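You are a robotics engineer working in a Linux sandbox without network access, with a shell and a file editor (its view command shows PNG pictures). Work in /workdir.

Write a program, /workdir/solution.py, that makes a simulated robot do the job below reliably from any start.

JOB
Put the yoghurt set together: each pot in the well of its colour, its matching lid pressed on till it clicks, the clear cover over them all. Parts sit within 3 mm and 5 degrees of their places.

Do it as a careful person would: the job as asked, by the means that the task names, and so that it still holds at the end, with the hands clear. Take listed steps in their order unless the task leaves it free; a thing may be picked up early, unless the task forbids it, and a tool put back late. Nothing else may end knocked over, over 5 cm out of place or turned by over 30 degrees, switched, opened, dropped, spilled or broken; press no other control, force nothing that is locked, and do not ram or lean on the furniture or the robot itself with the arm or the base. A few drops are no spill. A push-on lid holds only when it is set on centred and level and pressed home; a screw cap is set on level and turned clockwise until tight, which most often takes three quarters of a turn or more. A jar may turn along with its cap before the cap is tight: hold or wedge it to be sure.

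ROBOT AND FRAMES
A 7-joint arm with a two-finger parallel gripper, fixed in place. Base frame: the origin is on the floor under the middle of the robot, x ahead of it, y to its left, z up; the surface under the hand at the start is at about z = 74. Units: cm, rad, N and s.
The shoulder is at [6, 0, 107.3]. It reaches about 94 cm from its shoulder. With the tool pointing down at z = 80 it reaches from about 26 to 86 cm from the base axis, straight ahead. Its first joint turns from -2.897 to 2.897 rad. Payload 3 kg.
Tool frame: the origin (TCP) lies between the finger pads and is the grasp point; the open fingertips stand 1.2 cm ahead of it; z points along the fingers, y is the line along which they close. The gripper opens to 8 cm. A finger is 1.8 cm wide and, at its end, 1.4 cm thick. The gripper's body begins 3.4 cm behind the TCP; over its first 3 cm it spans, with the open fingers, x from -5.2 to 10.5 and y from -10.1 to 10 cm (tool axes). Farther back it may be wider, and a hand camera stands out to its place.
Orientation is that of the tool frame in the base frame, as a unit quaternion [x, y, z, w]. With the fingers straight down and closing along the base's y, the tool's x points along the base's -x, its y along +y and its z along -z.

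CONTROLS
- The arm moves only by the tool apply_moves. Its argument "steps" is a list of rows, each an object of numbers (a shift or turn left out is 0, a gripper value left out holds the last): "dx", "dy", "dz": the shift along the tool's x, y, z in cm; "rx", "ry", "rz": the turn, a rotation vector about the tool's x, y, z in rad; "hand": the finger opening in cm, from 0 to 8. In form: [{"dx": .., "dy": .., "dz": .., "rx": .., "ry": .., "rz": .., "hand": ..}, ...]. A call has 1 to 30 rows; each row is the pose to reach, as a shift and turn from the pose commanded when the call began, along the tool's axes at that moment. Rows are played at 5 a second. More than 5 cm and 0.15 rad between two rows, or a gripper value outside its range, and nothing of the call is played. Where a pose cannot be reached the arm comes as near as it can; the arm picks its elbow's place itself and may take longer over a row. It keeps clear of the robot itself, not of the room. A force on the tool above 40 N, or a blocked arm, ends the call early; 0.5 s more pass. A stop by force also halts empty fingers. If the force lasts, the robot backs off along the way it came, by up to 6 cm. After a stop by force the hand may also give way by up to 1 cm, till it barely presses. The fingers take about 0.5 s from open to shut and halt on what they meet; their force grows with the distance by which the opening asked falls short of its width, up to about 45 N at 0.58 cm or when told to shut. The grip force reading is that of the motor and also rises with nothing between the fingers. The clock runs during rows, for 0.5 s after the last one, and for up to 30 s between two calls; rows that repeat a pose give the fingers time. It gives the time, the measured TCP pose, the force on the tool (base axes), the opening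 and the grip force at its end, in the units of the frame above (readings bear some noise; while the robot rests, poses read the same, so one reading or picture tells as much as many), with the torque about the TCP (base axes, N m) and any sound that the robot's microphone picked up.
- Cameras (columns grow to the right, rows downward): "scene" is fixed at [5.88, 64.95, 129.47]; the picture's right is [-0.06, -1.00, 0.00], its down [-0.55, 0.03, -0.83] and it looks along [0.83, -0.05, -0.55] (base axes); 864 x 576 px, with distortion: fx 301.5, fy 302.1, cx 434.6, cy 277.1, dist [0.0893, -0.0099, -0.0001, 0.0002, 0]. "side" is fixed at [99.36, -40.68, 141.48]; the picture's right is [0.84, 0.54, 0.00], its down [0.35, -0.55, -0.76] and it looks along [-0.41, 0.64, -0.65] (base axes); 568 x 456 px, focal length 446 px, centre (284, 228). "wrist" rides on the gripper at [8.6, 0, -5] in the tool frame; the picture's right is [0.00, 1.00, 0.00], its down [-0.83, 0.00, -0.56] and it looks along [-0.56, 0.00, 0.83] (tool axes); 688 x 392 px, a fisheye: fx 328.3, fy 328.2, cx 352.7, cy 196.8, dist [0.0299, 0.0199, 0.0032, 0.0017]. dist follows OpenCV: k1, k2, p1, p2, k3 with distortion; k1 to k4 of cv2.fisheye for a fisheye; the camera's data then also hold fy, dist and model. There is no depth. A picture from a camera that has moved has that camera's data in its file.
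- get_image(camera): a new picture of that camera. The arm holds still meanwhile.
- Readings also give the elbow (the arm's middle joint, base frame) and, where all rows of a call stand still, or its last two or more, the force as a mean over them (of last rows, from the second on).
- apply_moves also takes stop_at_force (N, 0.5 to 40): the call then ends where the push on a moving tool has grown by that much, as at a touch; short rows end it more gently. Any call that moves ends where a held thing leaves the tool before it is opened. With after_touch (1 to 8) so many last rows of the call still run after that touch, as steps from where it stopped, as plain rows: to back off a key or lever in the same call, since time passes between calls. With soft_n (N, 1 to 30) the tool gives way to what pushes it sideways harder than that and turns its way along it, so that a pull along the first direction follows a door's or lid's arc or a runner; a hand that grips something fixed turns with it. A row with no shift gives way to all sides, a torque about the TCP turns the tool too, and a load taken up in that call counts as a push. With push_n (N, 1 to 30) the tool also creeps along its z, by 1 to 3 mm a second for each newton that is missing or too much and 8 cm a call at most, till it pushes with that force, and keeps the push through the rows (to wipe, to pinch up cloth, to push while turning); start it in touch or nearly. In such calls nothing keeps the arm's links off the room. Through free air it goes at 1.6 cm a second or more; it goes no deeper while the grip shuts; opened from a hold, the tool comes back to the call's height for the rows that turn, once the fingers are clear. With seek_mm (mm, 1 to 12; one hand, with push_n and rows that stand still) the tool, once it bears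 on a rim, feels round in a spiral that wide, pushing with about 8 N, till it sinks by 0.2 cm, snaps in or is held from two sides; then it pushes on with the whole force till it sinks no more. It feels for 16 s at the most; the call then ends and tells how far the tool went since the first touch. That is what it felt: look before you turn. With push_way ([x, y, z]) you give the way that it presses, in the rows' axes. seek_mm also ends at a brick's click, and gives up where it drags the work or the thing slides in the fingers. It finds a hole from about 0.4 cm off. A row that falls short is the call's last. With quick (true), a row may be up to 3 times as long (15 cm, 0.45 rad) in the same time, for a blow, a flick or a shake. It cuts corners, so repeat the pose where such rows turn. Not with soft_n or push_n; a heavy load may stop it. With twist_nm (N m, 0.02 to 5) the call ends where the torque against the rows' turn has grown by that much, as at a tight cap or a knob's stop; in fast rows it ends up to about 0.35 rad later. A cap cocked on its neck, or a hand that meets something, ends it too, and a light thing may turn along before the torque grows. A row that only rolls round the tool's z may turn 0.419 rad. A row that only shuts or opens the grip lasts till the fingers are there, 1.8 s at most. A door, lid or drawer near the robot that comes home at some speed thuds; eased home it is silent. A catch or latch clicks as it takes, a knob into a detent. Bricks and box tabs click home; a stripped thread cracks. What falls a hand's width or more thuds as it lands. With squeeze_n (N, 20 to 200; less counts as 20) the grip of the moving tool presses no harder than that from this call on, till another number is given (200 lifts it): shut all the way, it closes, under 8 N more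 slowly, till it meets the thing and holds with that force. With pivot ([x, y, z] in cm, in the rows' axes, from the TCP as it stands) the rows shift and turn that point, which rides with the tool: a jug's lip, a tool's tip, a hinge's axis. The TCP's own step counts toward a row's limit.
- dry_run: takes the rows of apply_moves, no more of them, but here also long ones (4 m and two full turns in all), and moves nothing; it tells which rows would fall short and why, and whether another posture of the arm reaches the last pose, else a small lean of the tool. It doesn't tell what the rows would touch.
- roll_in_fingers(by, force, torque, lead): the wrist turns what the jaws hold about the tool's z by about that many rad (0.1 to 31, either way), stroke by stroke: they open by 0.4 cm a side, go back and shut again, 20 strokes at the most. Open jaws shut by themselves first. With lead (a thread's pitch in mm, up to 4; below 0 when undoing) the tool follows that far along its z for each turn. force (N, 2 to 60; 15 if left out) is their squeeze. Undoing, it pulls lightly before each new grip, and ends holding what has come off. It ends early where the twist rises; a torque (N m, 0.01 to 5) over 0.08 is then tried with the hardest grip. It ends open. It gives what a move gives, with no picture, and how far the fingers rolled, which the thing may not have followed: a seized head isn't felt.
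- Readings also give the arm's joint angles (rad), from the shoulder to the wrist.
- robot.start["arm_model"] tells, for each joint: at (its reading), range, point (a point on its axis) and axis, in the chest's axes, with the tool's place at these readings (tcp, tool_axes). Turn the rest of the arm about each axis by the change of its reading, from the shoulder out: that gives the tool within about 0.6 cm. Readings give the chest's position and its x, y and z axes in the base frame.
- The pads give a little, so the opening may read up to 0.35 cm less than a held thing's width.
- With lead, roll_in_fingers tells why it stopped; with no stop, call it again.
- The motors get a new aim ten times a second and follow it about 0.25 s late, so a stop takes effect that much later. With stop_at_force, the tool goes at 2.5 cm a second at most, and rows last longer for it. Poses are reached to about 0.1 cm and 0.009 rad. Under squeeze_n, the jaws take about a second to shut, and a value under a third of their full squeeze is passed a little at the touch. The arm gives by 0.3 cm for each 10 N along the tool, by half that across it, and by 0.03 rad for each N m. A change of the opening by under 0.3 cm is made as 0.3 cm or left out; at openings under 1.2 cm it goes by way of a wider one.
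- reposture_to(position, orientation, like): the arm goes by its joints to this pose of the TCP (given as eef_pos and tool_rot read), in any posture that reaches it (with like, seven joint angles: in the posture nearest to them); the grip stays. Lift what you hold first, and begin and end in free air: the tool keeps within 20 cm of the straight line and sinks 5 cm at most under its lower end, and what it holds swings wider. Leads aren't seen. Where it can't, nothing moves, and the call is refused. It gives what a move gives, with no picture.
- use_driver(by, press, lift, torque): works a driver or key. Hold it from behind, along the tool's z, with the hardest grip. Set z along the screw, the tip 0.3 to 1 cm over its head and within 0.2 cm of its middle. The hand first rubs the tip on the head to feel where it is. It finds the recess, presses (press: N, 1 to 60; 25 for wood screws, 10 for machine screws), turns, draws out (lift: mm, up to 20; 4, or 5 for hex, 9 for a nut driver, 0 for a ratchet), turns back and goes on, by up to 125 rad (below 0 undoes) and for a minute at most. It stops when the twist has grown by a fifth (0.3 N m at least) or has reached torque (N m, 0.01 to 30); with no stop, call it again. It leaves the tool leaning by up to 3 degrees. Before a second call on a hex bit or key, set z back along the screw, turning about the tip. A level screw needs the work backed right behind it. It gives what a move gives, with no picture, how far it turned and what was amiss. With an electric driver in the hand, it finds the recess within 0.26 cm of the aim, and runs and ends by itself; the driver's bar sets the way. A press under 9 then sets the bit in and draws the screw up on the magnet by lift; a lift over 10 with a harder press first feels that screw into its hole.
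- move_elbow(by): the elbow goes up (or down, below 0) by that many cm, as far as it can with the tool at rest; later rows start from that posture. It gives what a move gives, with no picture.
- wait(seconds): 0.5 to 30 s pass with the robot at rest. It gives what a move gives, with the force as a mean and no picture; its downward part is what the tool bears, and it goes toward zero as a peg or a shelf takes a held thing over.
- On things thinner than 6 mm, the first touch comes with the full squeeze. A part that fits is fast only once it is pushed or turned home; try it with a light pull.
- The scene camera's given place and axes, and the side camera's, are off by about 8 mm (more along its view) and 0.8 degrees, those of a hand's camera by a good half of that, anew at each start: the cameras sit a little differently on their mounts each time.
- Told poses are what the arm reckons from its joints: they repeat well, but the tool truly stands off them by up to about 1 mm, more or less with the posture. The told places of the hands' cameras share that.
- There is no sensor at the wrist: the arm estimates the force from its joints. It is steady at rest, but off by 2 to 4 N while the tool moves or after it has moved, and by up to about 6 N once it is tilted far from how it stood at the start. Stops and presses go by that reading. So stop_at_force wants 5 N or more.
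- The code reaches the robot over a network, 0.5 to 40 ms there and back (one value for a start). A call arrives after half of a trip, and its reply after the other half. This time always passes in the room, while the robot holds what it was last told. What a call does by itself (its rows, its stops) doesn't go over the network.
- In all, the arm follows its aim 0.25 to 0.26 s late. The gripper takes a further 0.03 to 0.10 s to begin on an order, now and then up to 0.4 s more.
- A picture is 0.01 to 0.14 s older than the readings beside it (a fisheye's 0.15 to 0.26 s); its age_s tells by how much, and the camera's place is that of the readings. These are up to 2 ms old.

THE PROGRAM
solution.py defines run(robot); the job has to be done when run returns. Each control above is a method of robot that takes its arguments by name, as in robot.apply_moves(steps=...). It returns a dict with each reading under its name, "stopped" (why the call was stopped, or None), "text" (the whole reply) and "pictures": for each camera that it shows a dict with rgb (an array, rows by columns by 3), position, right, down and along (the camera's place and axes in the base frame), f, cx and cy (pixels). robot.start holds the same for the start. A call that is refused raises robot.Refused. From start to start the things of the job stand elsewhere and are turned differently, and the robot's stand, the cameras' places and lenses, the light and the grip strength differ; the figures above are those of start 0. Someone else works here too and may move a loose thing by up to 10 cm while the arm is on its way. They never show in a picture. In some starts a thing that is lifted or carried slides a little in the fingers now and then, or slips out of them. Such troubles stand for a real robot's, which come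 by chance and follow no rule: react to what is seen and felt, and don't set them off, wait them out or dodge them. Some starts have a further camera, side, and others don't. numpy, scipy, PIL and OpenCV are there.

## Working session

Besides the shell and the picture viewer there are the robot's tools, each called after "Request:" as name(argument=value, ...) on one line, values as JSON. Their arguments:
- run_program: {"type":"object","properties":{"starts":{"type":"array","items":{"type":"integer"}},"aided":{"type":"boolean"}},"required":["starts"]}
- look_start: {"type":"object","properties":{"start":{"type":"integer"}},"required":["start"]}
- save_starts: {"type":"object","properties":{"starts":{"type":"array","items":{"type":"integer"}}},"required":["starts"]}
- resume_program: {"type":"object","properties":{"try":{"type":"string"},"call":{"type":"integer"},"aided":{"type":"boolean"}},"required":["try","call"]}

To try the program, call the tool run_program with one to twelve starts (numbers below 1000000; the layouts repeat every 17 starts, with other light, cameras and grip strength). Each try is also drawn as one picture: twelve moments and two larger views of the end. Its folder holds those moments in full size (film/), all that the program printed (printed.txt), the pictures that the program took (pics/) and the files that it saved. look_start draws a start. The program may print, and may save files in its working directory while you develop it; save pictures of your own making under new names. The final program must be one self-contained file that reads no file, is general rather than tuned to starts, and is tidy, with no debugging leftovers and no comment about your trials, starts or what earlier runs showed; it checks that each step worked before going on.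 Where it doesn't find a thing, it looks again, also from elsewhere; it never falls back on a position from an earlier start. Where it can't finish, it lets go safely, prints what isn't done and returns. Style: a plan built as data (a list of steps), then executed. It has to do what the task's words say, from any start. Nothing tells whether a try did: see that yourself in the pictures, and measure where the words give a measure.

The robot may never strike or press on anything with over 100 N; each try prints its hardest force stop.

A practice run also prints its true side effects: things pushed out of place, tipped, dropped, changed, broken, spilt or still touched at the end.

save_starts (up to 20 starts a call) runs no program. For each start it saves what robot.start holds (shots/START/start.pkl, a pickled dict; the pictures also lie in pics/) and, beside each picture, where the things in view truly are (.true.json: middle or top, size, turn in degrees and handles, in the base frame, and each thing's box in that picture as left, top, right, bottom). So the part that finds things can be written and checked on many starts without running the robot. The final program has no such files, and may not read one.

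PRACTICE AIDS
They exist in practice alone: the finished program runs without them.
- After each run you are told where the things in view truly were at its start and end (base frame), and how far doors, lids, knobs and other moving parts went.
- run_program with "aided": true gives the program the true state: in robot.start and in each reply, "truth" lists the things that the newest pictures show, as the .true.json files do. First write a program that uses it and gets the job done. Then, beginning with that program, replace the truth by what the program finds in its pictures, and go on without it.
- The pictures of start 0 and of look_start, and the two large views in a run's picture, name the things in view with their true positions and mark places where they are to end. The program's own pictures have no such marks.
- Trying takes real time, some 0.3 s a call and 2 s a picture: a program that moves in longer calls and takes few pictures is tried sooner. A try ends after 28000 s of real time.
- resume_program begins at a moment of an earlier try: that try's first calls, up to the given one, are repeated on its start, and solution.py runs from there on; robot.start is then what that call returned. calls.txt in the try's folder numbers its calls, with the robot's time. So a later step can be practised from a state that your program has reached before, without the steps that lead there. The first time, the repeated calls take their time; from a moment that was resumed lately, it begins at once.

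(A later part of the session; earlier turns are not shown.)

```bash
cd /workdir && cat src/c_arm.py
```

```text
# ---------------------------------------------------------------- the arm

# A stance is (radius, bearing, height, twist, lean) of the TCP about the shoulder's upright axis.
# Twist 0 has the camera on the robot's side of the hand. The lean turns the hand about the line
# along which the fingers close, and raises the camera's side.
RADIUS, BEARING, HEIGHT, TWIST, LEAN = range(5)
UPPER_ARM, FOREARM, FOREARM_BEND, WRIST_OFFSET, WRIST_TO_TCP = 32.66, 39.28, 0.21, 8.8, 20.7
TWISTS = np.arange(-17, 34) * np.pi / 31
HAND_BOXES = (((-2.3, 2.3), (-10.3, 10.3), (-6.0, -3.4)), ((-3.2, 3.2), (-10.3, 10.3), (-10.5, -6.0)),
              ((-5.6, 0.0), (-1.7, 1.7), (-8.2, -4.2)), ((7.3, 11.0), (-1.6, 1.6), (-8.5, -4.4)),
              ((0.0, 8.0), (-0.8, 0.8), (-10.0, -6.5)), ((-4.6, 4.6), (-9.0, 4.6), (-15.0, -10.5)))
HAND_BODY = np.concatenate([box_points(box, 2.2) for box in HAND_BOXES])

# spare: roughly how far, in cm, it lies inside the arm's limits; links: balls of LINK_RADIUS that hold
# the wrist and forearm; joints: the angles of the first joint and of the last three
Posture = namedtuple("Posture", "spare links joints")
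LINK_RADIUS = 5.6


def hand_points(opening):
    return np.concatenate([HAND_BODY] + [box_points(box, 1.1) for box in finger_boxes(opening)])


def raised(stance, by):
    return stance + by * np.eye(5)[HEIGHT]


class Arm:
    """Moves the hand from stance to stance and keeps the newest readings."""

    def __init__(self, robot):
        self.robot, self.reading = robot, robot.start
        self.shoulder = np.add(robot.start["chest position"], robot.start["arm_model"]["point"][0])
        self.ranges = robot.start["arm_model"]["range"]
        self.opening, self.heard = 8.0, ""

    def tool(self):
        return Pose(np.array(self.reading["eef_pos"], float),
                    Rotation.from_quat(self.reading["tool_rot"]).as_matrix())

    def width(self):
        return self.reading["grip_width"]

    def stance_at(self, point, twist=0.0, lean=0.0):
        x, y, z = np.moveaxis(np.asarray(point, float), -1, 0)
        x, y = x - self.shoulder[0], y - self.shoulder[1]
        return np.stack(np.broadcast_arrays(np.hypot(x, y), np.arctan2(y, x), z, twist, lean), -1)

    def stance(self):
        at, axes = self.tool()
        stance = self.stance_at(at, 0.0, np.arctan2(axes[2, 0], -axes[2, 2]))
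        twist = np.arctan2(-axes[0, 1], axes[1, 1]) - stance[BEARING]
        stance[TWIST] = near_angle(twist, -self.reading["joint angles"][6])
        return stance

    def pose(self, stance):
        radius, bearing, height, twist, lean = (v[..., None] for v in np.moveaxis(stance, -1, 0))
        at = self.shoulder * [1, 1, 0] + radius * heading(bearing[..., 0]) + height * UP
        ahead = heading((bearing + twist)[..., 0])
        return Pose(at, np.stack([np.sin(lean) * UP - np.cos(lean) * ahead, np.cross(UP, ahead),
                                  -np.cos(lean) * UP - np.sin(lean) * ahead], -1))

    def holding(self, point, grip, twist, lean):
        """The stance that brings the point 'grip' of the tool frame to a point of the room."""
        stance = self.stance_at(point, twist, lean)
        for _ in range(4):
            stance = self.stance_at(point - (self.pose(stance).axes @ grip[..., None])[..., 0], twist, lean)
        return stance

    def posture(self, stance):
        """Estimates how the arm takes up a stance with its elbow up."""
        at, axes = self.pose(stance)
        along, closing = axes[..., 2], axes[..., 1]
        flange = at - WRIST_TO_TCP * along
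        hinge = unit(np.cross(along, np.cross(np.cross(UP, heading(stance[..., BEARING])), along)))
        for _ in range(6):
            wrist = flange + WRIST_OFFSET * np.cross(hinge, along)
            line = wrist - self.shoulder
            span, bearing = np.linalg.norm(line, axis=-1), np.arctan2(line[..., 1], line[..., 0])
            elbow = np.arccos(np.clip((FOREARM ** 2 + span ** 2 - UPPER_ARM ** 2) / (2 * FOREARM * span), -1, 1))
            slope = (np.arcsin(line[..., 2] / span) - elbow - FOREARM_BEND)[..., None]
            forearm, level = np.cos(slope) * heading(bearing) + np.sin(slope) * UP, np.cross(UP, heading(bearing))
            square = np.cross(forearm, along)
            hinge = unit(0.3 * hinge + square * np.sign((square * level).sum(-1, keepdims=True)))
        roll, bend = angle_about(forearm, level, hinge), angle_about(hinge, forearm, along)
        spin = near_angle(angle_about(along, hinge, closing), -stance[..., TWIST])
        lowest, highest = self.ranges[6]
        spare = np.min([UPPER_ARM + FOREARM - span, span - 22, 20 * (bend - self.ranges[5][0] - 0.15),
                        20 * np.maximum(0.8 - np.abs(roll), np.minimum(bend, 1.45 - np.abs(roll))),
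                        20 * (spin - lowest - 0.15), 20 * (highest - spin - 0.15)], 0)
        links = np.stack([flange - 3 * along, wrist, wrist + 7.5 * hinge, wrist - 12 * forearm + 4 * hinge,
                          wrist - 24 * forearm], -2)
        return Posture(spare, links, np.stack([bearing, roll, bend, spin], -1))

    def path(self, stances, stride):
        """The stances in between, no more than a stride and a small turn apart."""
        steps = []
        for start, end in zip(stances, stances[1:]):
            change = np.abs(end - start)
            length = np.linalg.norm([change[RADIUS], change[HEIGHT],
                                     change[BEARING] * max(start[RADIUS], end[RADIUS])])
            turn = np.hypot((end - start)[[BEARING, TWIST]].sum(), change[LEAN])
            if length + turn > 1e-3:
                count = int(max(length / stride, turn / 0.135)) + 1
                steps += [*np.linspace(start, end, count + 1)[1:], end]
        return np.array(steps or [stances[-1]])

    def go(self, *stances, stride=4.5, **options):
        """Passes through the stances; tells whether it got to the last without being stopped."""
        steps = self.path([self.stance(), *stances], stride)
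        steps = np.concatenate([steps, steps[-1:]])
        for part in np.array_split(steps, (len(steps) + 26) // 27):
            tool, poses = self.tool(), self.pose(part)
            rows = np.c_[(poses.at - tool.at) @ tool.axes, Rotation.from_matrix(tool.axes.T @ poses.axes).as_rotvec()]
            lead = int(max(np.linalg.norm(rows[0, :3]) / 4.9, np.linalg.norm(rows[0, 3:]) / 0.148))
            self.play([*np.linspace(0, rows[0], lead + 2)[1:], *rows[1:]], **options)
            if self.reading["stopped"] or np.linalg.norm(self.tool().at - poses.at[-1]) > 1.2:
                return False
        return True

    def lift_elbow(self):
        """Brings the elbow back up if it has swung aside, which would use up the first joint's range."""
        _, shoulder, swivel, *_ = self.reading["joint angles"]
        if abs(np.sin(shoulder) * np.sin(swivel)) > 0.17:
            self.reading = self.robot.move_elbow(by=20)

    def set_fingers(self, opening):
        self.opening = opening
        self.play(np.zeros((3, 6)))

    def play(self, rows, **options):
        steps = [dict(zip(("dx", "dy", "dz", "rx", "ry", "rz", "hand"), map(float, (*row, self.opening))))
                 for row in rows]
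        self.reading = self.robot.apply_moves(steps=steps, **options)
        self.heard += str(self.reading.get("heard") or "")
```

```bash
cd /workdir && cat src/d_plan.py
```

```text
# ---------------------------------------------------------------- the scene and ways through it

@dataclass(eq=False)
class Thing:
    kind: Kind
    colour: str
    pose: Pose = None  # None while it is in the hand or lost
    last: np.ndarray = None  # where it was when it was taken or lost
    home: bool = False

    def columns(self):
        """Upright cylinders (middle of the top, radius) that hold it."""
        if tilt_of(self.pose) < 0.05:
            return [(self.pose.at - top * UP, radius) for radius, top, _ in self.kind.solids]
        points = hull_points(self.kind, self.pose)
        top = np.r_[points[:, :2].mean(0), points[:, 2].max()]
        return [(top, apart(points, top).max())]

    def __str__(self):
        return "cover" if self.kind is COVER else f"{self.colour} {self.kind.name}"


@dataclass
class Scene:
    """What is known of the things on the table."""
    things: list
    table: float = TABLE_GUESS
    maker: Pose = None
    wells: list = None  # their colours
    leaflet: Pose = None
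    ground: np.ndarray = None  # the half planes of a polygon that lies wholly on the table

    def of_kind(self, kind):
        return [thing for thing in self.things if thing.kind is kind]

    def pot_for(self, lid):
        return next(pot for pot in self.of_kind(POT) if pot.colour == lid.colour)

    def seat(self, thing):
        """Where the thing's top belongs."""
        offset = 0 * UP if thing.kind is COVER else well_offset(self.wells.index(thing.colour))
        return self.maker.at + self.maker.axes @ offset + thing.kind.seat * UP

    def unblocked(self, view, target=None):
        """The view with whatever stands before a point masked; with no point, all that stands on the maker."""
        view, eye = view.copy(), view.camera().at
        bodies = [(thing.pose.at, np.maximum(hull_points(thing.kind, thing.pose),
                                             [-np.inf, -np.inf, self.maker.at[2] if thing.home else -np.inf]))
                  for thing in self.things if thing.pose is not None and thing.kind is not COVER]
        if target is not None and target[2] < self.maker.at[2] + 3:
            bodies.append((self.maker.at, self.maker.at + MAKER_RADIUS * circle(24)))
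        for middle, points in bodies:
            if target is None or apart(middle, eye) < apart(target, eye) - 1.5:
                view.hide(points)
        return view

    def leaflet_gap(self, points):
        if self.leaflet is None:
            return np.full(points.shape[:-1], np.inf)
        back, across, up = np.moveaxis((points - self.leaflet.at) @ self.leaflet.axes, -1, 0)
        return np.max([up * np.sin(LEAFLET_LEAN) - back * np.cos(LEAFLET_LEAN), back - LEAFLET_DEPTH,
                       np.abs(across) - LEAFLET_WIDTH / 2, up - LEAFLET_HEIGHT], 0) - 0.8

    def gap(self, points, skip=()):
        """How far each point is from the nearest thing."""
        columns = [] if self.maker is None else [(self.maker.at, MAKER_RADIUS)]
        for thing in self.things:
            if thing.pose is not None and thing not in skip:
                columns += thing.columns()
        gap = self.leaflet_gap(points)
        x, y, z = np.moveaxis(np.float32(points), -1, 0)
        for top, radius in columns:
            a, b, c = np.float32(top)
            beside, above = np.hypot(x - a, y - b) - np.float32(radius), z - c
            gap = np.minimum(gap, np.maximum(np.maximum(beside, above), 0.7 * (beside + above)))
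        return gap


# grip: the thing's pose in the tool frame; merit: below 0 if the hand doesn't fit or reach
Grasp = namedtuple("Grasp", "stance grip merit")
# goal: the pose in which the thing is set down; worth: the merit less the cost of leaning
Transfer = namedtuple("Transfer", "start goal merit worth")
NO_TRANSFER = Transfer(None, None, -np.inf, -np.inf)
TIGHT, TOO_TIGHT = 0.3, -0.3  # merits
APPROACH, FINGER_PLAY = 7.0, 1.4
LEANS = (-0.85, 1.7)


def upright_lean(grip):
    """The hand's lean at which a thing in this grip is upright."""
    return np.arctan2(grip.axes[0, 2], -grip.axes[2, 2])


def end_to_end(grip):
    return abs(grip.axes[1, 2]) > 0.7


def width_in(thing, grip):
    return thing.kind.height if end_to_end(grip) else thing.kind.width


def grip_on(thing, upright, short=0.0):
    """A grip across the thing, near the end that faces the hand; short: how far the TCP stops before its axis."""
    kind, flipped = thing.kind, np.cos(upright) < 0
    depth = kind.depth + (0.8 if kind is POT and tilt_of(thing.pose) > 0.5 else 0.0)
    depth = min(depth, kind.room - 1.2 * abs(np.cos(upright)) - abs(np.sin(upright)))
    axes = turned([0, np.pi - upright, 0])
    return Pose(axes @ [-short, 0, kind.height - depth if flipped else depth], axes)


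def grips_for(thing):
    """The grips that are worth trying on a thing as it is now, each with the least that it will cost."""
    if tilt_of(thing.pose) < 0.2:
        options = [(lean / 10, 0.0) for lean in range(-2, 11)] + [(lean, 0.6) for lean in (0.8, 0.9, 1.0)]
        return [(grip_on(thing, lean, short), 1.2 * abs(lean - usual_lean(thing)) + short) for lean, short in options]
    grips = [(grip_on(thing, lean / 10), 0.0) for lean in range(-31, 32)]
    if thing.kind is POT and abs(tilt_of(thing.pose) - np.pi / 2) < 0.15:
        grips += [(Pose(np.array([0, side * POT.height / 2, 1.7]), turned([-side * np.pi / 2, 0, 0])), 0.5)
                  for side in (1, -1)]
    return grips


def usual_lean(thing):
    """The cover's knob is held with a lean, which lets the camera look down on the maker."""
    return 0.5 if thing.kind is COVER else 0.0


class Planner:
    """Chooses grasps and routes that keep the hand clear of things and within the arm's reach."""

    def __init__(self, arm, scene):
        self.arm, self.scene = arm, scene

    def clearance(self, stances, hand, load=np.zeros((0, 3)), skip=()):
        """How far hand, load, wrist and forearm stay from things. The table's height is known the best."""
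        scene, (at, axes), links = self.scene, self.arm.pose(stances), self.arm.posture(stances).links
        points = at[..., None, :] + np.concatenate([hand, load]) @ np.swapaxes(axes, -1, -2)
        return np.min([scene.gap(points, skip).min(-1), 6 * (points[..., :len(hand), 2].min(-1) - scene.table),
                       np.minimum(scene.gap(links, skip), links[..., 2] - scene.table).min(-1) - LINK_RADIUS], 0)

    def backed_off(self, stance, distance):
        at, axes = self.arm.pose(stance)
        return self.arm.stance_at(at - distance * axes[..., 2], stance[..., TWIST], stance[..., LEAN])

    def stances_round(self, pose, grip):
        """The stances in which the hand has this grip on a thing with this pose."""
        arm, tilt, upright = self.arm, tilt_of(pose), upright_lean(grip)
        if is_level(pose) and end_to_end(grip):
            return np.zeros((0, 5))
        if is_level(pose):
            return arm.holding(pose.at, grip.at, TWISTS, near_angle(upright + np.pi * round(tilt / np.pi), 0))
        way = np.arctan2(pose.axes[1, 2], pose.axes[0, 2])
        if end_to_end(grip):
            turns = [(way - np.sign(grip.axes[1, 2]) * np.pi / 2, lean / 10) for lean in range(-6, 11, 2)]
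        else:
            turns = [(way + np.pi, upright - tilt), (way, upright + tilt)]
        turns = np.c_[np.zeros((len(turns), 3)), turns]
        stances = arm.stance_at(pose.at - arm.pose(turns).axes @ grip.at, 0.0, near_angle(turns[:, LEAN], 0))
        stances[:, TWIST] = near_angle(turns[:, TWIST] - stances[:, BEARING], TWISTS.mean())
        return stances

    def best_grasp(self, thing, poses, grip, skip=(), twist=None):
        """The best way to have the hand round the thing, in one of these poses, with this grip."""
        stances = np.concatenate([self.stances_round(pose, grip) for pose in poses])
        if not len(stances):
            return Grasp(None, grip, -np.inf)
        spare = self.arm.posture(np.array([stances, self.backed_off(stances, APPROACH),
                                           raised(stances, 6), raised(stances, 11)])).spare.min(0)
        usable = (spare > 0.2) & (stances[:, LEAN] > LEANS[0]) & (stances[:, LEAN] < LEANS[1])
        clear = np.full(len(stances), -9.0)
        if usable.any():
            hand = hand_points(min(width_in(thing, grip) + FINGER_PLAY, 8))
            backs = (0, APPROACH / 2, APPROACH) if np.abs(stances[usable, LEAN]).max() > 0.05 else (0,)
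            clear[usable] = np.min([self.clearance(self.backed_off(stances[usable], back), hand, skip=(thing, *skip))
                                    for back in backs], 0)
        merit = np.minimum(clear, 1.4 + 0.1 * clear.clip(0, 4)) * (0.7 + 0.15 * spare.clip(0, 2))
        turn = np.abs(stances[:, TWIST] - (self.arm.stance()[TWIST] if twist is None else twist))
        cost = 0.06 * turn + 0.35 * np.abs(stances[:, BEARING] - stances[0, BEARING]) + 0.8 * np.abs(stances[:, LEAN])
        best = np.argmax(merit - cost)
        return Grasp(stances[best], grip, merit[best])

    def under(self, thing):
        """What the thing is set onto."""
        return (self.scene.pot_for(thing),) if thing.kind is LID else ()

    def transfer(self, thing, goals, most_lean=np.pi, skip=()):
        """The best way to grasp the thing so that it can be set down in one of the goal poses."""
        best, skip = NO_TRANSFER, (*self.under(thing), *skip)
        for grip, least_cost in sorted(grips_for(thing), key=lambda option: option[1]):
            if not goals or abs(upright_lean(grip)) > most_lean or best.worth > 1.55 - least_cost:
                continue
            start = self.best_grasp(thing, [thing.pose], grip, skip)
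            if start.merit > TOO_TIGHT:
                end = self.best_grasp(thing, goals, grip, skip, start.stance[TWIST])
                merit = min(start.merit, end.merit)
                if merit <= TOO_TIGHT:
                    continue
                cost = max(least_cost, *(1.2 * abs(grasp.stance[LEAN] - usual_lean(thing)) for grasp in (start, end)))
                worth = merit + 0.1 * max(start.merit, end.merit) - cost - 2 * (merit < TIGHT)
                if worth > best.worth:
                    best = Transfer(start, carried(self.arm.pose(end.stance), grip), merit, worth)
        return best

    def parking(self, thing, skip=(), avoid=None):
        """The best way to stand the thing on a free spot of the table, or, if it has fallen, a step toward that."""
        spots = self.free_spots(thing, avoid)
        best = self.transfer(thing, [Pose(spot + thing.kind.height * UP) for spot in spots], skip=skip)
        if best.merit < 2 * TIGHT and tilt_of(thing.pose) > 0.5 and thing.kind is not COVER:
            step = self.transfer(thing, self.halfway_poses(thing, spots), skip=skip)
            best = max(best, step, key=lambda transfer: transfer.merit)
        return best

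    def halfway_poses(self, thing, spots):
        """Poses in which a pot is easy to stand up, or from which a lid tips over onto its right side."""
        tilt, height = (np.pi / 2, 2.5) if thing.kind is POT else (1.0, 6.5) if is_level(thing.pose) else (0.5, 3.0)
        turns = [tilted(tilt, way) for way in np.arange(12) * np.pi / 6]
        poses = [Pose(spot + height * UP + thing.kind.height / 2 * axes[:, 2], axes) for spot in spots for axes in turns]
        if thing.kind is LID:
            return poses
        grips = [grip_on(thing, upright) for upright in (-0.8, 1.1)]
        return [pose for pose in poses if max(self.best_grasp(thing, [pose], grip).merit for grip in grips) > 1.4]

    def free_spots(self, thing, avoid):
        """Places on the table, within reach, where the thing could be set down; the best first."""
        scene, radius = self.scene, thing.kind.solids[-1][0]
        spots = Plan([*scene.maker.at[:2], scene.table], 60, 1.5).points.reshape(-1, 3)
        inside = -(spots[:, :2] @ scene.ground[:, :2].T + scene.ground[:, 2]).max(1)
        out = self.arm.stance_at(spots)[:, RADIUS]
        room = scene.gap(spots, (thing,)) - radius
        worth = np.minimum(room, 7) - 0.12 * apart(spots, thing.columns()[0][0]) - 0.5 * np.maximum(out - 75, 0)
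        worth[(inside < radius - 0.5) | (room < 1.5) | (out < 36) | (out > (82 if thing.kind is COVER else 79))] = -np.inf
        if avoid is not None:
            worth[apart(spots, avoid) < radius + 16] = -np.inf
        chosen = []
        while len(chosen) < 8 and worth.max() > -np.inf:
            chosen.append(spots[np.argmax(worth)])
            worth[apart(spots, chosen[-1]) < 6] = -np.inf
        return chosen

    def route(self, start, end, load, floor):
        """Waypoints to the end: up to a clear height no less than floor, across, and down."""
        arm, hand, ends = self.arm, hand_points(self.arm.opening), np.array([start, end])
        wanted = np.clip(self.clearance(ends, hand, load).min() - 0.1, 0.8, 2.0)
        ease = min(0.1, arm.posture(ends).spare.min() - 0.3)
        nearest = ends[:, RADIUS].min()
        hubs = [(radius, kept) for kept in (1, 0) for radius in (nearest, nearest - 7, nearest - 14, 64) if radius >= 30]
        best = -np.inf, None
        for rise in (0, 2, 4, 7, 11, 16, 22):
            for hub in (None, *hubs):
                way = ends[[0, 1] if hub is None else [0, 0, 1, 1]]
                way[:, HEIGHT] = np.maximum(way[:, HEIGHT], floor + rise)
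                if hub is not None:
                    way[1:3, RADIUS], way[1:3, LEAN] = hub[0], hub[1] * way[1:3, LEAN]
                if arm.posture(arm.path([start, *way, end], 2.5)).spare.min() < ease:
                    continue
                margin = self.clearance(arm.path(way, 2.5), hand, load).min() - wanted
                if margin >= 0:
                    return [*way, end]
                best = max(best, (margin, [*way, end]), key=lambda entry: entry[0])
        return best[1] if best[0] > -wanted else None
```

```bash
cd /workdir && cat src/e_job.py; cat dev/hook.py; cat dev/build.sh
```

```text
# ---------------------------------------------------------------- seeing

class Trouble(Exception):
    """A step went wrong; a fresh look and a new attempt may mend it."""


TOUCH = 8.0  # the force that ends a guarded move
OVERVIEW = [np.array([30, bearing, 112, 0, 0]) for bearing in (1.5, 0.9, 0.3, -0.3)]


class Job:
    """The skills that the steps of the plan are made of."""

    def __init__(self, robot):
        self.robot, self.arm, self.lens = robot, Arm(robot), Lens()
        self.scene = Scene([Thing(kind, colour) for kind in (POT, LID) for colour in COLOURS]
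                           + [Thing(COVER, "teal")])
        self.planner = Planner(self.arm, self.scene)
        self.held = self.grip = None  # the thing in the hand, and its pose in the tool frame

    def look(self):
        """A picture, with the hand's contents masked; a held thing is measured in it first."""
        view = View(self.robot.get_image(camera="wrist")["pictures"]["wrist"], self.lens, self.arm.tool())
        if self.held:
            self.measure_held(view)
            if self.held.kind is not COVER:
                view.hide(hull_points(self.held.kind, self.held_pose()))
        view.hide_fingers(self.arm.width())
        return view

    def tour(self, stances, floor):
        """Pictures from these stances, going from one to the next no lower than floor."""
        views = []
        for stance in stances:
            self.travel(stance, floor)
            views.append(self.look())
        return views

    def outer_ring(self):
        bearing = self.arm.stance_at(self.scene.maker.at)[BEARING]
        return [np.array([56, bearing + turn, 110, 0, -0.2]) for turn in (-0.7, -0.25, 0.2, 0.6)]

    def lookouts(self, point):
        """Stances from which the surroundings of a point can be seen."""
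        radius, bearing = self.arm.stance_at(point)[[RADIUS, BEARING]]
        return [np.array([np.clip(radius - back, 30, 62), bearing + side / radius, 105, 0, 0])
                for back, side in ((14, -9), (8, 9))]

    def survey(self):
        """Finds the maker, calibrates the camera on it, and finds everything else."""
        scene, arm = self.scene, self.arm
        scene.maker = scene.leaflet = None
        views = self.tour(OVERVIEW, 112)
        middle = np.array([45, 25, TABLE_GUESS + MAKER_HEIGHT])
        maker = find_maker(views, middle, 60)
        if maker is None:
            views += self.tour([np.array([52, b, 110, 0, -0.2]) for b in np.arange(-0.6, 1.6, 0.5)], 110)
            maker = find_maker(views, middle, 70)
        if maker is None:
            raise Trouble("the maker is not in sight")
        scene.maker = maker
        views += self.tour(self.outer_ring(), 110)
        close = [arm.holding(maker.at, np.array([aside, 0, 15.0]), twist, lean)
                 for aside, twist, lean in ((-6, np.pi, 0.5), (0, 1.5, 0), (0, 0, 0), (0, -1.4, 0))]
        near = self.tour(close[-1:], 106) + self.tour(close[-2::-1], 0)
        self.calibrate(views + near)
        foot = scene.maker.at - MAKER_HEIGHT * UP
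        scene.table = foot[2]
        scene.leaflet = find_leaflet(*map_table(views, foot), arm.stance_at(foot)[BEARING])
        self.find(scene.things, views, foot, 70)
        found = [hull_points(thing.kind, thing.pose) for thing in scene.things if thing.pose is not None]
        scene.ground = ConvexHull(np.concatenate([*found, foot + MAKER_RADIUS * circle(24)])[:, :2]).equations
        self.search([thing for thing in scene.things if thing.pose is None])

    def calibrate(self, views):
        scene, lens = self.scene, self.lens
        deck = np.median(colours_at(views, scene.maker.at + 1.5 * circle(8)), 0)
        lens.gain = np.float32(lens.gain * deck.mean() / deck)
        scene.wells = ring_colours(views, scene.maker)
        result = fit(ring_edges(scene.wells), scene.maker, views, (0, 1, 2, 5, *range(6, 12)),
                     reaches=(1.0, 0.6, 0.3, 0.15))
        note("calibration", result.share, result.pose.at, result.mount)
        if result.share < 0.5:
            raise Trouble("the maker's rings don't fit the pictures")
        scene.maker, lens.mount = result.pose, result.mount

    def find(self, things, views, middle, half):
        """Looks for things that stand upright on a square of the table, and gives them their poses."""
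        scene = self.scene
        for kind in (COVER, POT, LID):
            wanted = [thing for thing in things if thing.kind is kind]
            if not wanted:
                continue

            def possible(tops):
                return ((scene.gap(tops - kind.height * UP) > kind.solids[-1][0] - 2.0)
                        & (self.arm.stance_at(tops)[..., RADIUS] < 104))

            found = []
            for paint, result in sorted(find_things(kind, views, [*middle[:2], scene.table + kind.height], half,
                                                    possible), key=lambda entry: -entry[1].share):
                if result.share > kind.sure and all(apart(result.pose.at, other.pose.at) > 3 for _, other in found):
                    found.append((paint, result))
            costs = np.array([[min(hue_gap(paint, thing.colour), 45) / 45 - result.share for paint, result in found]
                              for thing in wanted])
            for row, column in zip(*linear_sum_assignment(costs)):
                paint, result = found[column]
                if hue_gap(paint, wanted[row].colour) < 40:
                    wanted[row].pose = result.pose
                    note("found", wanted[row], result.pose.at, result.share, hue_gap(paint, wanted[row].colour))

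    def search(self, things):
        """Looks for lost things: round where each was last, then all over the table."""
        for thing in things:
            if thing.pose is None and thing.last is not None:
                self.find([thing], self.tour(self.lookouts(thing.last), 0), thing.last, 22)
        lost = [thing for thing in things if thing.pose is None]
        if lost:
            self.find(lost, self.tour([*OVERVIEW, *self.outer_ring()], 0), self.scene.maker.at, 70)

    def refresh(self, view, target):
        """Checks the target and the other loose things in view; tells whether all have stayed in their places."""
        moved = []
        for thing in self.scene.things:
            if thing.pose is None or thing.home:
                continue
            clear = self.scene.unblocked(view, thing.pose.at)
            if thing is not target and (apart(thing.pose.at, view.tool.at) > 26
                                        or clear.shows(hull_points(thing.kind, thing.pose)) < 0.8):
                continue
            result = fit_near(thing.kind, thing.colour, thing.pose, [clear])
            note("check", thing, thing is target, result.share, result.count, result.pose.at - thing.pose.at)
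            if result.share < thing.kind.sure - 0.1:
                thing.last, thing.pose = thing.pose.at, None
                moved.append(thing)
            elif apart(result.pose.at, thing.pose.at) > 0.7:
                thing.pose = result.pose
                moved.append(thing)
            elif thing is target:
                thing.pose = result.pose
        self.search(moved)
        return not moved

    def follow_maker(self, view):
        """Measures the maker's place anew; what is seated goes along with it."""
        scene = self.scene
        result = fit(ring_edges(scene.wells), scene.maker, [scene.unblocked(view)], (0, 1, 5),
                     reaches=(0.5, 0.25, 0.12))
        note("maker", result.share, result.count, result.pose.at - scene.maker.at)
        if result.share < 0.5 or result.count < 40:
            raise Trouble("the maker is not where it was")
        scene.maker = result.pose

    def measure_held(self, view):
        """Fits the held thing's pose in the hand."""
        kind, tool, expected = self.held.kind, view.tool, self.held_pose()
        edges, best = edges_of(kind, self.held.colour), Fit(expected, 0.0, 0, None)
        for slide, tilt in ((0, 0), (0.8, 0), (0, 0.15), (0, -0.15), (0.8, 0.15), (0.8, -0.15), (0, 0.35), (0, -0.35)):
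            swing = turned(tilt * tool.axes[:, 1])
            start = Pose(tool.at + swing @ (expected.at - tool.at) - slide * UP, swing @ expected.axes)
            trial = fit(edges, start, [view], (0, 1, 2, 3, 4), reaches=(0.5, 0.25, 0.12, 0.08))
            best = max(best, trial, key=lambda result: result.share)
            if best.share > kind.sure + 0.1:
                break
        tilt = np.linalg.norm(best.pose.axes[:, 2] - expected.axes[:, 2])
        note("held", self.held, best.share, best.count, (best.pose.at - expected.at) @ tool.axes, tilt)
        if best.share < kind.sure - 0.1:
            raise Trouble(f"the {self.held} doesn't show in the hand")
        if tilt < (0.015 if kind is COVER else 0.03):
            best = fit(edges, Pose(best.pose.at, expected.axes), [view], (0, 1, 2), reaches=(0.12, 0.08))
        self.grip = Pose((best.pose.at - tool.at) @ tool.axes, tool.axes.T @ best.pose.axes)
        note("grip", self.grip.at)

    def held_pose(self):
        tool = self.arm.tool()
        return Pose(tool.at + tool.axes @ self.grip.at, tool.axes @ self.grip.axes)

    # ------------------------------------------------------------ handling

    def move(self, *stances, **options):
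        """Moves the arm; tells whether it got there. Losing the held thing on the way is a trouble."""
        arrived = self.arm.go(*stances, **options)
        if self.held and abs(self.arm.width() - self.held.kind.width) > 0.8:
            thing, self.held = self.held, None
            thing.last = self.arm.tool().at
            self.arm.set_fingers(8.0)
            raise Trouble(f"the {thing} slipped out of the fingers")
        return arrived

    def travel(self, stance, floor=0.0):
        """Goes to a stance along a clear way, high enough to pass over whatever may have been moved."""
        load = hull_points(self.held.kind, self.grip) if self.held else np.zeros((0, 3))
        floor = max(floor, self.scene.table + (8.5 + self.held.kind.height if self.held else 13))
        way = self.planner.route(self.arm.stance(), stance, load, floor)
        if way is None:
            raise Trouble("there is no clear way")
        if not self.move(*way):
            raise Trouble(f"the arm was held up on its way ({self.arm.reading['stopped']})")

    def pick(self, thing, grasp):
        arm, kind = self.arm, thing.kind
        arm.opening = kind.width + FINGER_PLAY
        hover = self.planner.backed_off(grasp.stance, APPROACH)
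        self.travel(hover)
        if not self.refresh(self.look(), thing):
            raise Trouble("something has been moved")
        stance = arm.holding(thing.pose.at, grasp.grip, *grasp.stance[[TWIST, LEAN]])
        if self.move(self.planner.backed_off(stance, APPROACH - 2), stance, stride=0.5, stop_at_force=TOUCH):
            arm.set_fingers(0.0)
            if abs(arm.width() - kind.width) < 0.5:
                tool = arm.tool()
                self.held, self.grip = thing, Pose((thing.pose.at - tool.at) @ tool.axes, tool.axes.T)
                thing.last, thing.pose, thing.home = thing.pose.at, None, False
                return
            arm.set_fingers(kind.width + FINGER_PLAY)
        self.move(hover)
        raise Trouble(f"the fingers missed the {thing}")

    def upright_lean(self):
        """The hand's lean at which the held thing is upright."""
        axis = self.grip.axes[:, 2]
        return np.arctan2(axis[0], -axis[2])

    def line_up(self, goal, hover, sight):
        """Brings the held thing over a goal, which sight(view) measures anew; gives the stance that sets it there."""
        thing = self.held
        for _ in range(4):
            grasp = self.planner.best_twist(thing, goal, self.grip.at, self.upright_lean(), self.planner.under(thing))
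            if grasp.merit < -0.2:
                raise Trouble(f"there is no room to set the {thing} down")
            self.travel(raised(grasp.stance, hover))
            goal = sight(self.look())
            stance = self.arm.holding(goal, self.grip.at, grasp.stance[TWIST], self.upright_lean())
            (before, _), (after, _) = self.arm.pose(grasp.stance), self.arm.pose(stance)
            if np.linalg.norm(after - before) < 0.8 and abs(stance[LEAN] - grasp.stance[LEAN]) < 0.06:
                return stance
        raise Trouble(f"the {thing} doesn't stay in line")

    def lower(self, stance, hover):
        """Lowers the held thing till it touches, and lifts it again if that is too early."""
        if self.move(raised(stance, hover - 0.8), raised(stance, 1.4), stride=0.5, stop_at_force=TOUCH):
            self.move(raised(stance, -0.5), stride=0.15, stop_at_force=TOUCH)
        short = self.arm.stance()[HEIGHT] - stance[HEIGHT]
        note("touch", short, self.arm.tool().at - self.arm.pose(stance).at, self.arm.reading["force"], self.arm.heard)
        if short > 0.45:
            self.move(raised(stance, hover))
            raise Trouble(f"the {self.held} touched {short:.1f} cm too early")

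    def press(self):
        """Presses down, harder each time, till a click is heard."""
        for force in (18, 26, 33):
            if "snap" not in self.arm.heard:
                self.move(raised(self.arm.stance(), -1.3), stride=0.12, stop_at_force=force)
                note("press", force, self.arm.tool().at, self.arm.reading["force"], self.arm.heard)
        return "snap" in self.arm.heard

    def let_go(self):
        """Opens the fingers and draws back; gives a picture from there."""
        thing = self.held
        thing.pose, self.held = Pose(self.held_pose().at), None
        self.arm.set_fingers(thing.kind.width + FINGER_PLAY)
        self.move(self.planner.backed_off(self.arm.stance(), APPROACH))
        return self.look()

    def set_on_table(self, spot):
        thing = self.held
        self.lower(self.line_up(spot, 4.0, lambda view: spot), 4.0)
        thing.last = spot
        view = self.let_go()
        thing.pose = Pose(np.array([*thing.pose.at[:2], spot[2]]))
        self.refresh(view, thing)

    def take(self, thing):
        """Gets the thing into the hand in a grip that can seat it; one that is awkward to reach is fetched first."""
        planner = self.planner
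        self.search([thing])
        if thing.pose is None:
            raise Trouble(f"the {thing} is not in sight")
        grasp, _, worth = planner.transfer(thing, self.scene.seat(thing), thing.kind.lean, planner.under(thing))
        note("take", thing, worth, grasp and grasp.stance)
        if worth < 0.4:
            ways = [(planner.transfer(thing, spot, 1.0), spot) for spot in planner.free_spots(thing)]
            (fetch, _, fetch_worth), spot = max(ways, key=lambda way: way[0][2], default=((None, None, worth), None))
            note("fetch", fetch_worth, spot, fetch and fetch.stance)
            if fetch and (grasp is None or fetch.merit > grasp.merit + 0.3):
                self.pick(thing, fetch)
                self.set_on_table(spot)
                return self.take(thing)
        if grasp is None:
            raise Trouble(f"the hand can't get at the {thing}")
        self.pick(thing, grasp)

    # ------------------------------------------------------------ the steps

    def seat(self, thing):
        """Takes a thing to its place in the set, and checks that it sits there."""
        scene, kind = self.scene, thing.kind

        def sight(view):
            if kind is LID:
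                return self.measure_seated(scene.pot_for(thing), view) + (LID.seat - POT.seat) * UP
            self.follow_maker(view)
            return scene.seat(thing)

        if self.held is not thing:
            self.take(thing)
        stance = self.line_up(scene.seat(thing), kind.hover, sight)
        self.arm.heard = ""
        self.lower(stance, kind.hover)
        if kind is LID and not self.press():
            self.move(raised(stance, kind.hover))
            raise Trouble(f"the {thing} doesn't click")
        view = self.let_go()
        self.measure_seated(thing, view)
        thing.home = True

    def measure_seated(self, thing, view):
        """Where the top of a thing in the maker is; it is a trouble if that isn't its place."""
        seat = self.scene.seat(thing)
        edges = edges_of(thing.kind, thing.colour)[:3 if thing.kind is POT else None]
        result = fit(edges, Pose(seat), [self.scene.unblocked(view, seat)], reaches=(0.5, 0.25, 0.12, 0.08))
        note("seated", thing, result.share, result.count, result.pose.at - seat)
        if result.share < thing.kind.sure - 0.1 or apart(result.pose.at, seat) > 0.35:
            thing.last, thing.pose, thing.home = seat, None, False
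            raise Trouble(f"the {thing} doesn't sit in its place")
        thing.pose = result.pose
        return result.pose.at

    def free_hand(self):
        """Sets what is in the hand back on the table."""
        if self.held:
            self.set_on_table(self.held.last)

    def withdraw(self):
        stance = self.arm.stance()
        self.travel(np.array([np.clip(stance[RADIUS] - 15, 35, 50), stance[BEARING], 108, stance[TWIST], 0]))


# ---------------------------------------------------------------- the plan

Step = namedtuple("Step", "title action things needs")
ATTEMPTS = 6


def build_plan(job):
    """Pots, lids, cover; the nearer things of each kind first, which clears the way to the farther."""
    def distance(thing):
        return np.inf if thing.pose is None else job.arm.stance_at(thing.pose.at)[RADIUS]

    scene = job.scene
    pots, lids, covers = (sorted(scene.of_kind(kind), key=distance) for kind in (POT, LID, COVER))
    return ([Step(f"set the {pot} in its well", job.seat, [pot], []) for pot in pots]
            + [Step(f"press the {lid} on", job.seat, [lid], [scene.pot_for(lid)]) for lid in lids]
            + [Step("put the cover on", job.seat, covers, pots + lids)])


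def execute(job, step):
    """Carries a step out, beginning anew after a trouble; tells whether it worked."""
    for _ in range(ATTEMPTS):
        if not all(thing.home for thing in step.needs):
            break
        try:
            step.action(*step.things)
            return True
        except (Trouble, job.robot.Refused) as trouble:
            print(f"{step.title}: {trouble}")
    return False


def run(robot):
    job = Job(robot)
    if not execute(job, Step("look over the table", job.survey, [], [])):
        print("Not done: nothing was put together, as the set wasn't found.")
        return
    plan = build_plan(job)
    for step in plan:
        if not execute(job, step):
            execute(job, Step("free the hand", job.free_hand, [], []))
    execute(job, Step("take the hand away", job.withdraw, [], []))
    undone = [step.title for step in plan if not all(thing.home for thing in step.things)]
    print("Not done: " + "; ".join(undone) if undone else "The set is together.")

# ======== development wrapper (not part of the final program) ========
import pickle as _pk, time as _tm
_F = open('moves.txt', 'w')
def note(*a):
    print('    #', *[('%.2f' % x if isinstance(x, float) else np.round(x, 2).tolist() if isinstance(x, np.ndarray) else x) for x in a], file=_F, flush=True)
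_print = print
def print(*a, **k):
    _print(*a, **k)
    if 'file' not in k: _print('    !!', *a, file=_F, flush=True)
class _Log:
    def __init__(s, robot):
        s._r = robot; s.start = robot.start; s.Refused = robot.Refused; s.log = []; s.last = robot.start; s.tag = ''; s.calls = _F; s.n = 0; s.seen = {}
    def _move(s, name, k):
        o = s.last = getattr(s._r, name)(**k); s.n += 1
        print(s.n, name[:5], len(k.get('steps', ())), {a: b for a, b in k.items() if a != 'steps'} or '', 't', o['clock'], o['eef_pos'], 'F', o['force'], 'g', o['grip_width'], o['grip_force'], 'q', np.round(o['joint angles'], 2).tolist(), o.get('heard', ''), o['stopped'] or '', o['text'].split('clock')[0].strip(), file=s.calls, flush=True)
        return o
    def __getattr__(s, name): return lambda **k: s._move(name, k)
    def get_image(s, camera):
        i = s._r.get_image(camera=camera); s.n += 1
        print(s.n, 'picture', len(s.log), file=s.calls, flush=True)
        for t in i.get('truth') or ():
            was = s.seen.get(t['name']); s.seen[t['name']] = t
            if was and (np.linalg.norm(np.subtract(was['centre'], t['centre'])) > .25 or abs(was['tilt'] - t['tilt']) > 2):
                print('    TRUE', t['name'], was['centre'], '->', t['centre'], 'tilt', t['tilt'], file=s.calls)
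        i2 = dict(i); i2['pictures'] = {c: dict(p, rgb=None) for c, p in i['pictures'].items()}
        s.log.append(dict(n=s.n, cam=camera, move={k: v for k, v in s.last.items() if k != 'pictures'}, img=i2))
        _pk.dump(s.log, open('log.pkl', 'wb'))
        return i
_run = run
def run(robot):
    t0 = _tm.time(); c0 = _tm.process_time(); r = _Log(robot)
    try: _run(r)
    finally:
        print('real %.0f s, cpu %.0f s, calls %d, pictures %d' % (_tm.time() - t0, _tm.process_time() - c0, r.n, len(r.log)))
        if robot.start.get('truth'):
            r.get_image('scene'); T = r.seen; m = np.array(T['yoghurt maker']['centre']); a = np.radians(T['yoghurt maker']['yaw']); bad = []
            for i, c in enumerate(COLOURS):
                for n, z in ((c + ' stoneware pot', 4.1), (c + ' pot lid', 7.3)):
                    e = np.array(T[n]['centre']) - m - z * UP; e = e - min((7.2 * heading(a + k * np.pi / 6) for k in range(12)), key=lambda w: np.linalg.norm(w - e))
                    if np.hypot(*e[:2]) > .27 or abs(e[2]) > .11 or T[n]['tilt'] > 2: bad.append((n, e.round(2).tolist(), T[n]['tilt']))
            t = T['clear dome cover']; e = np.array(t['centre']) - m - 6.7 * UP
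            if np.hypot(*e[:2]) > .25 or abs(e[2]) > .11 or t['tilt'] > 2: bad.append(('cover', e.round(2).tolist(), t['tilt']))
            print('VERDICT', bad or 'ok')
#!/bin/bash
# dev build: sources + hook ; "final": sources without note() lines
cd /workdir
if [ "$1" = final ]; then cat src/*.py | grep -v '^\s*note(' > solution.py; else cat src/*.py dev/hook.py > solution.py; fi
python3 -m py_compile solution.py && wc -l solution.py
```

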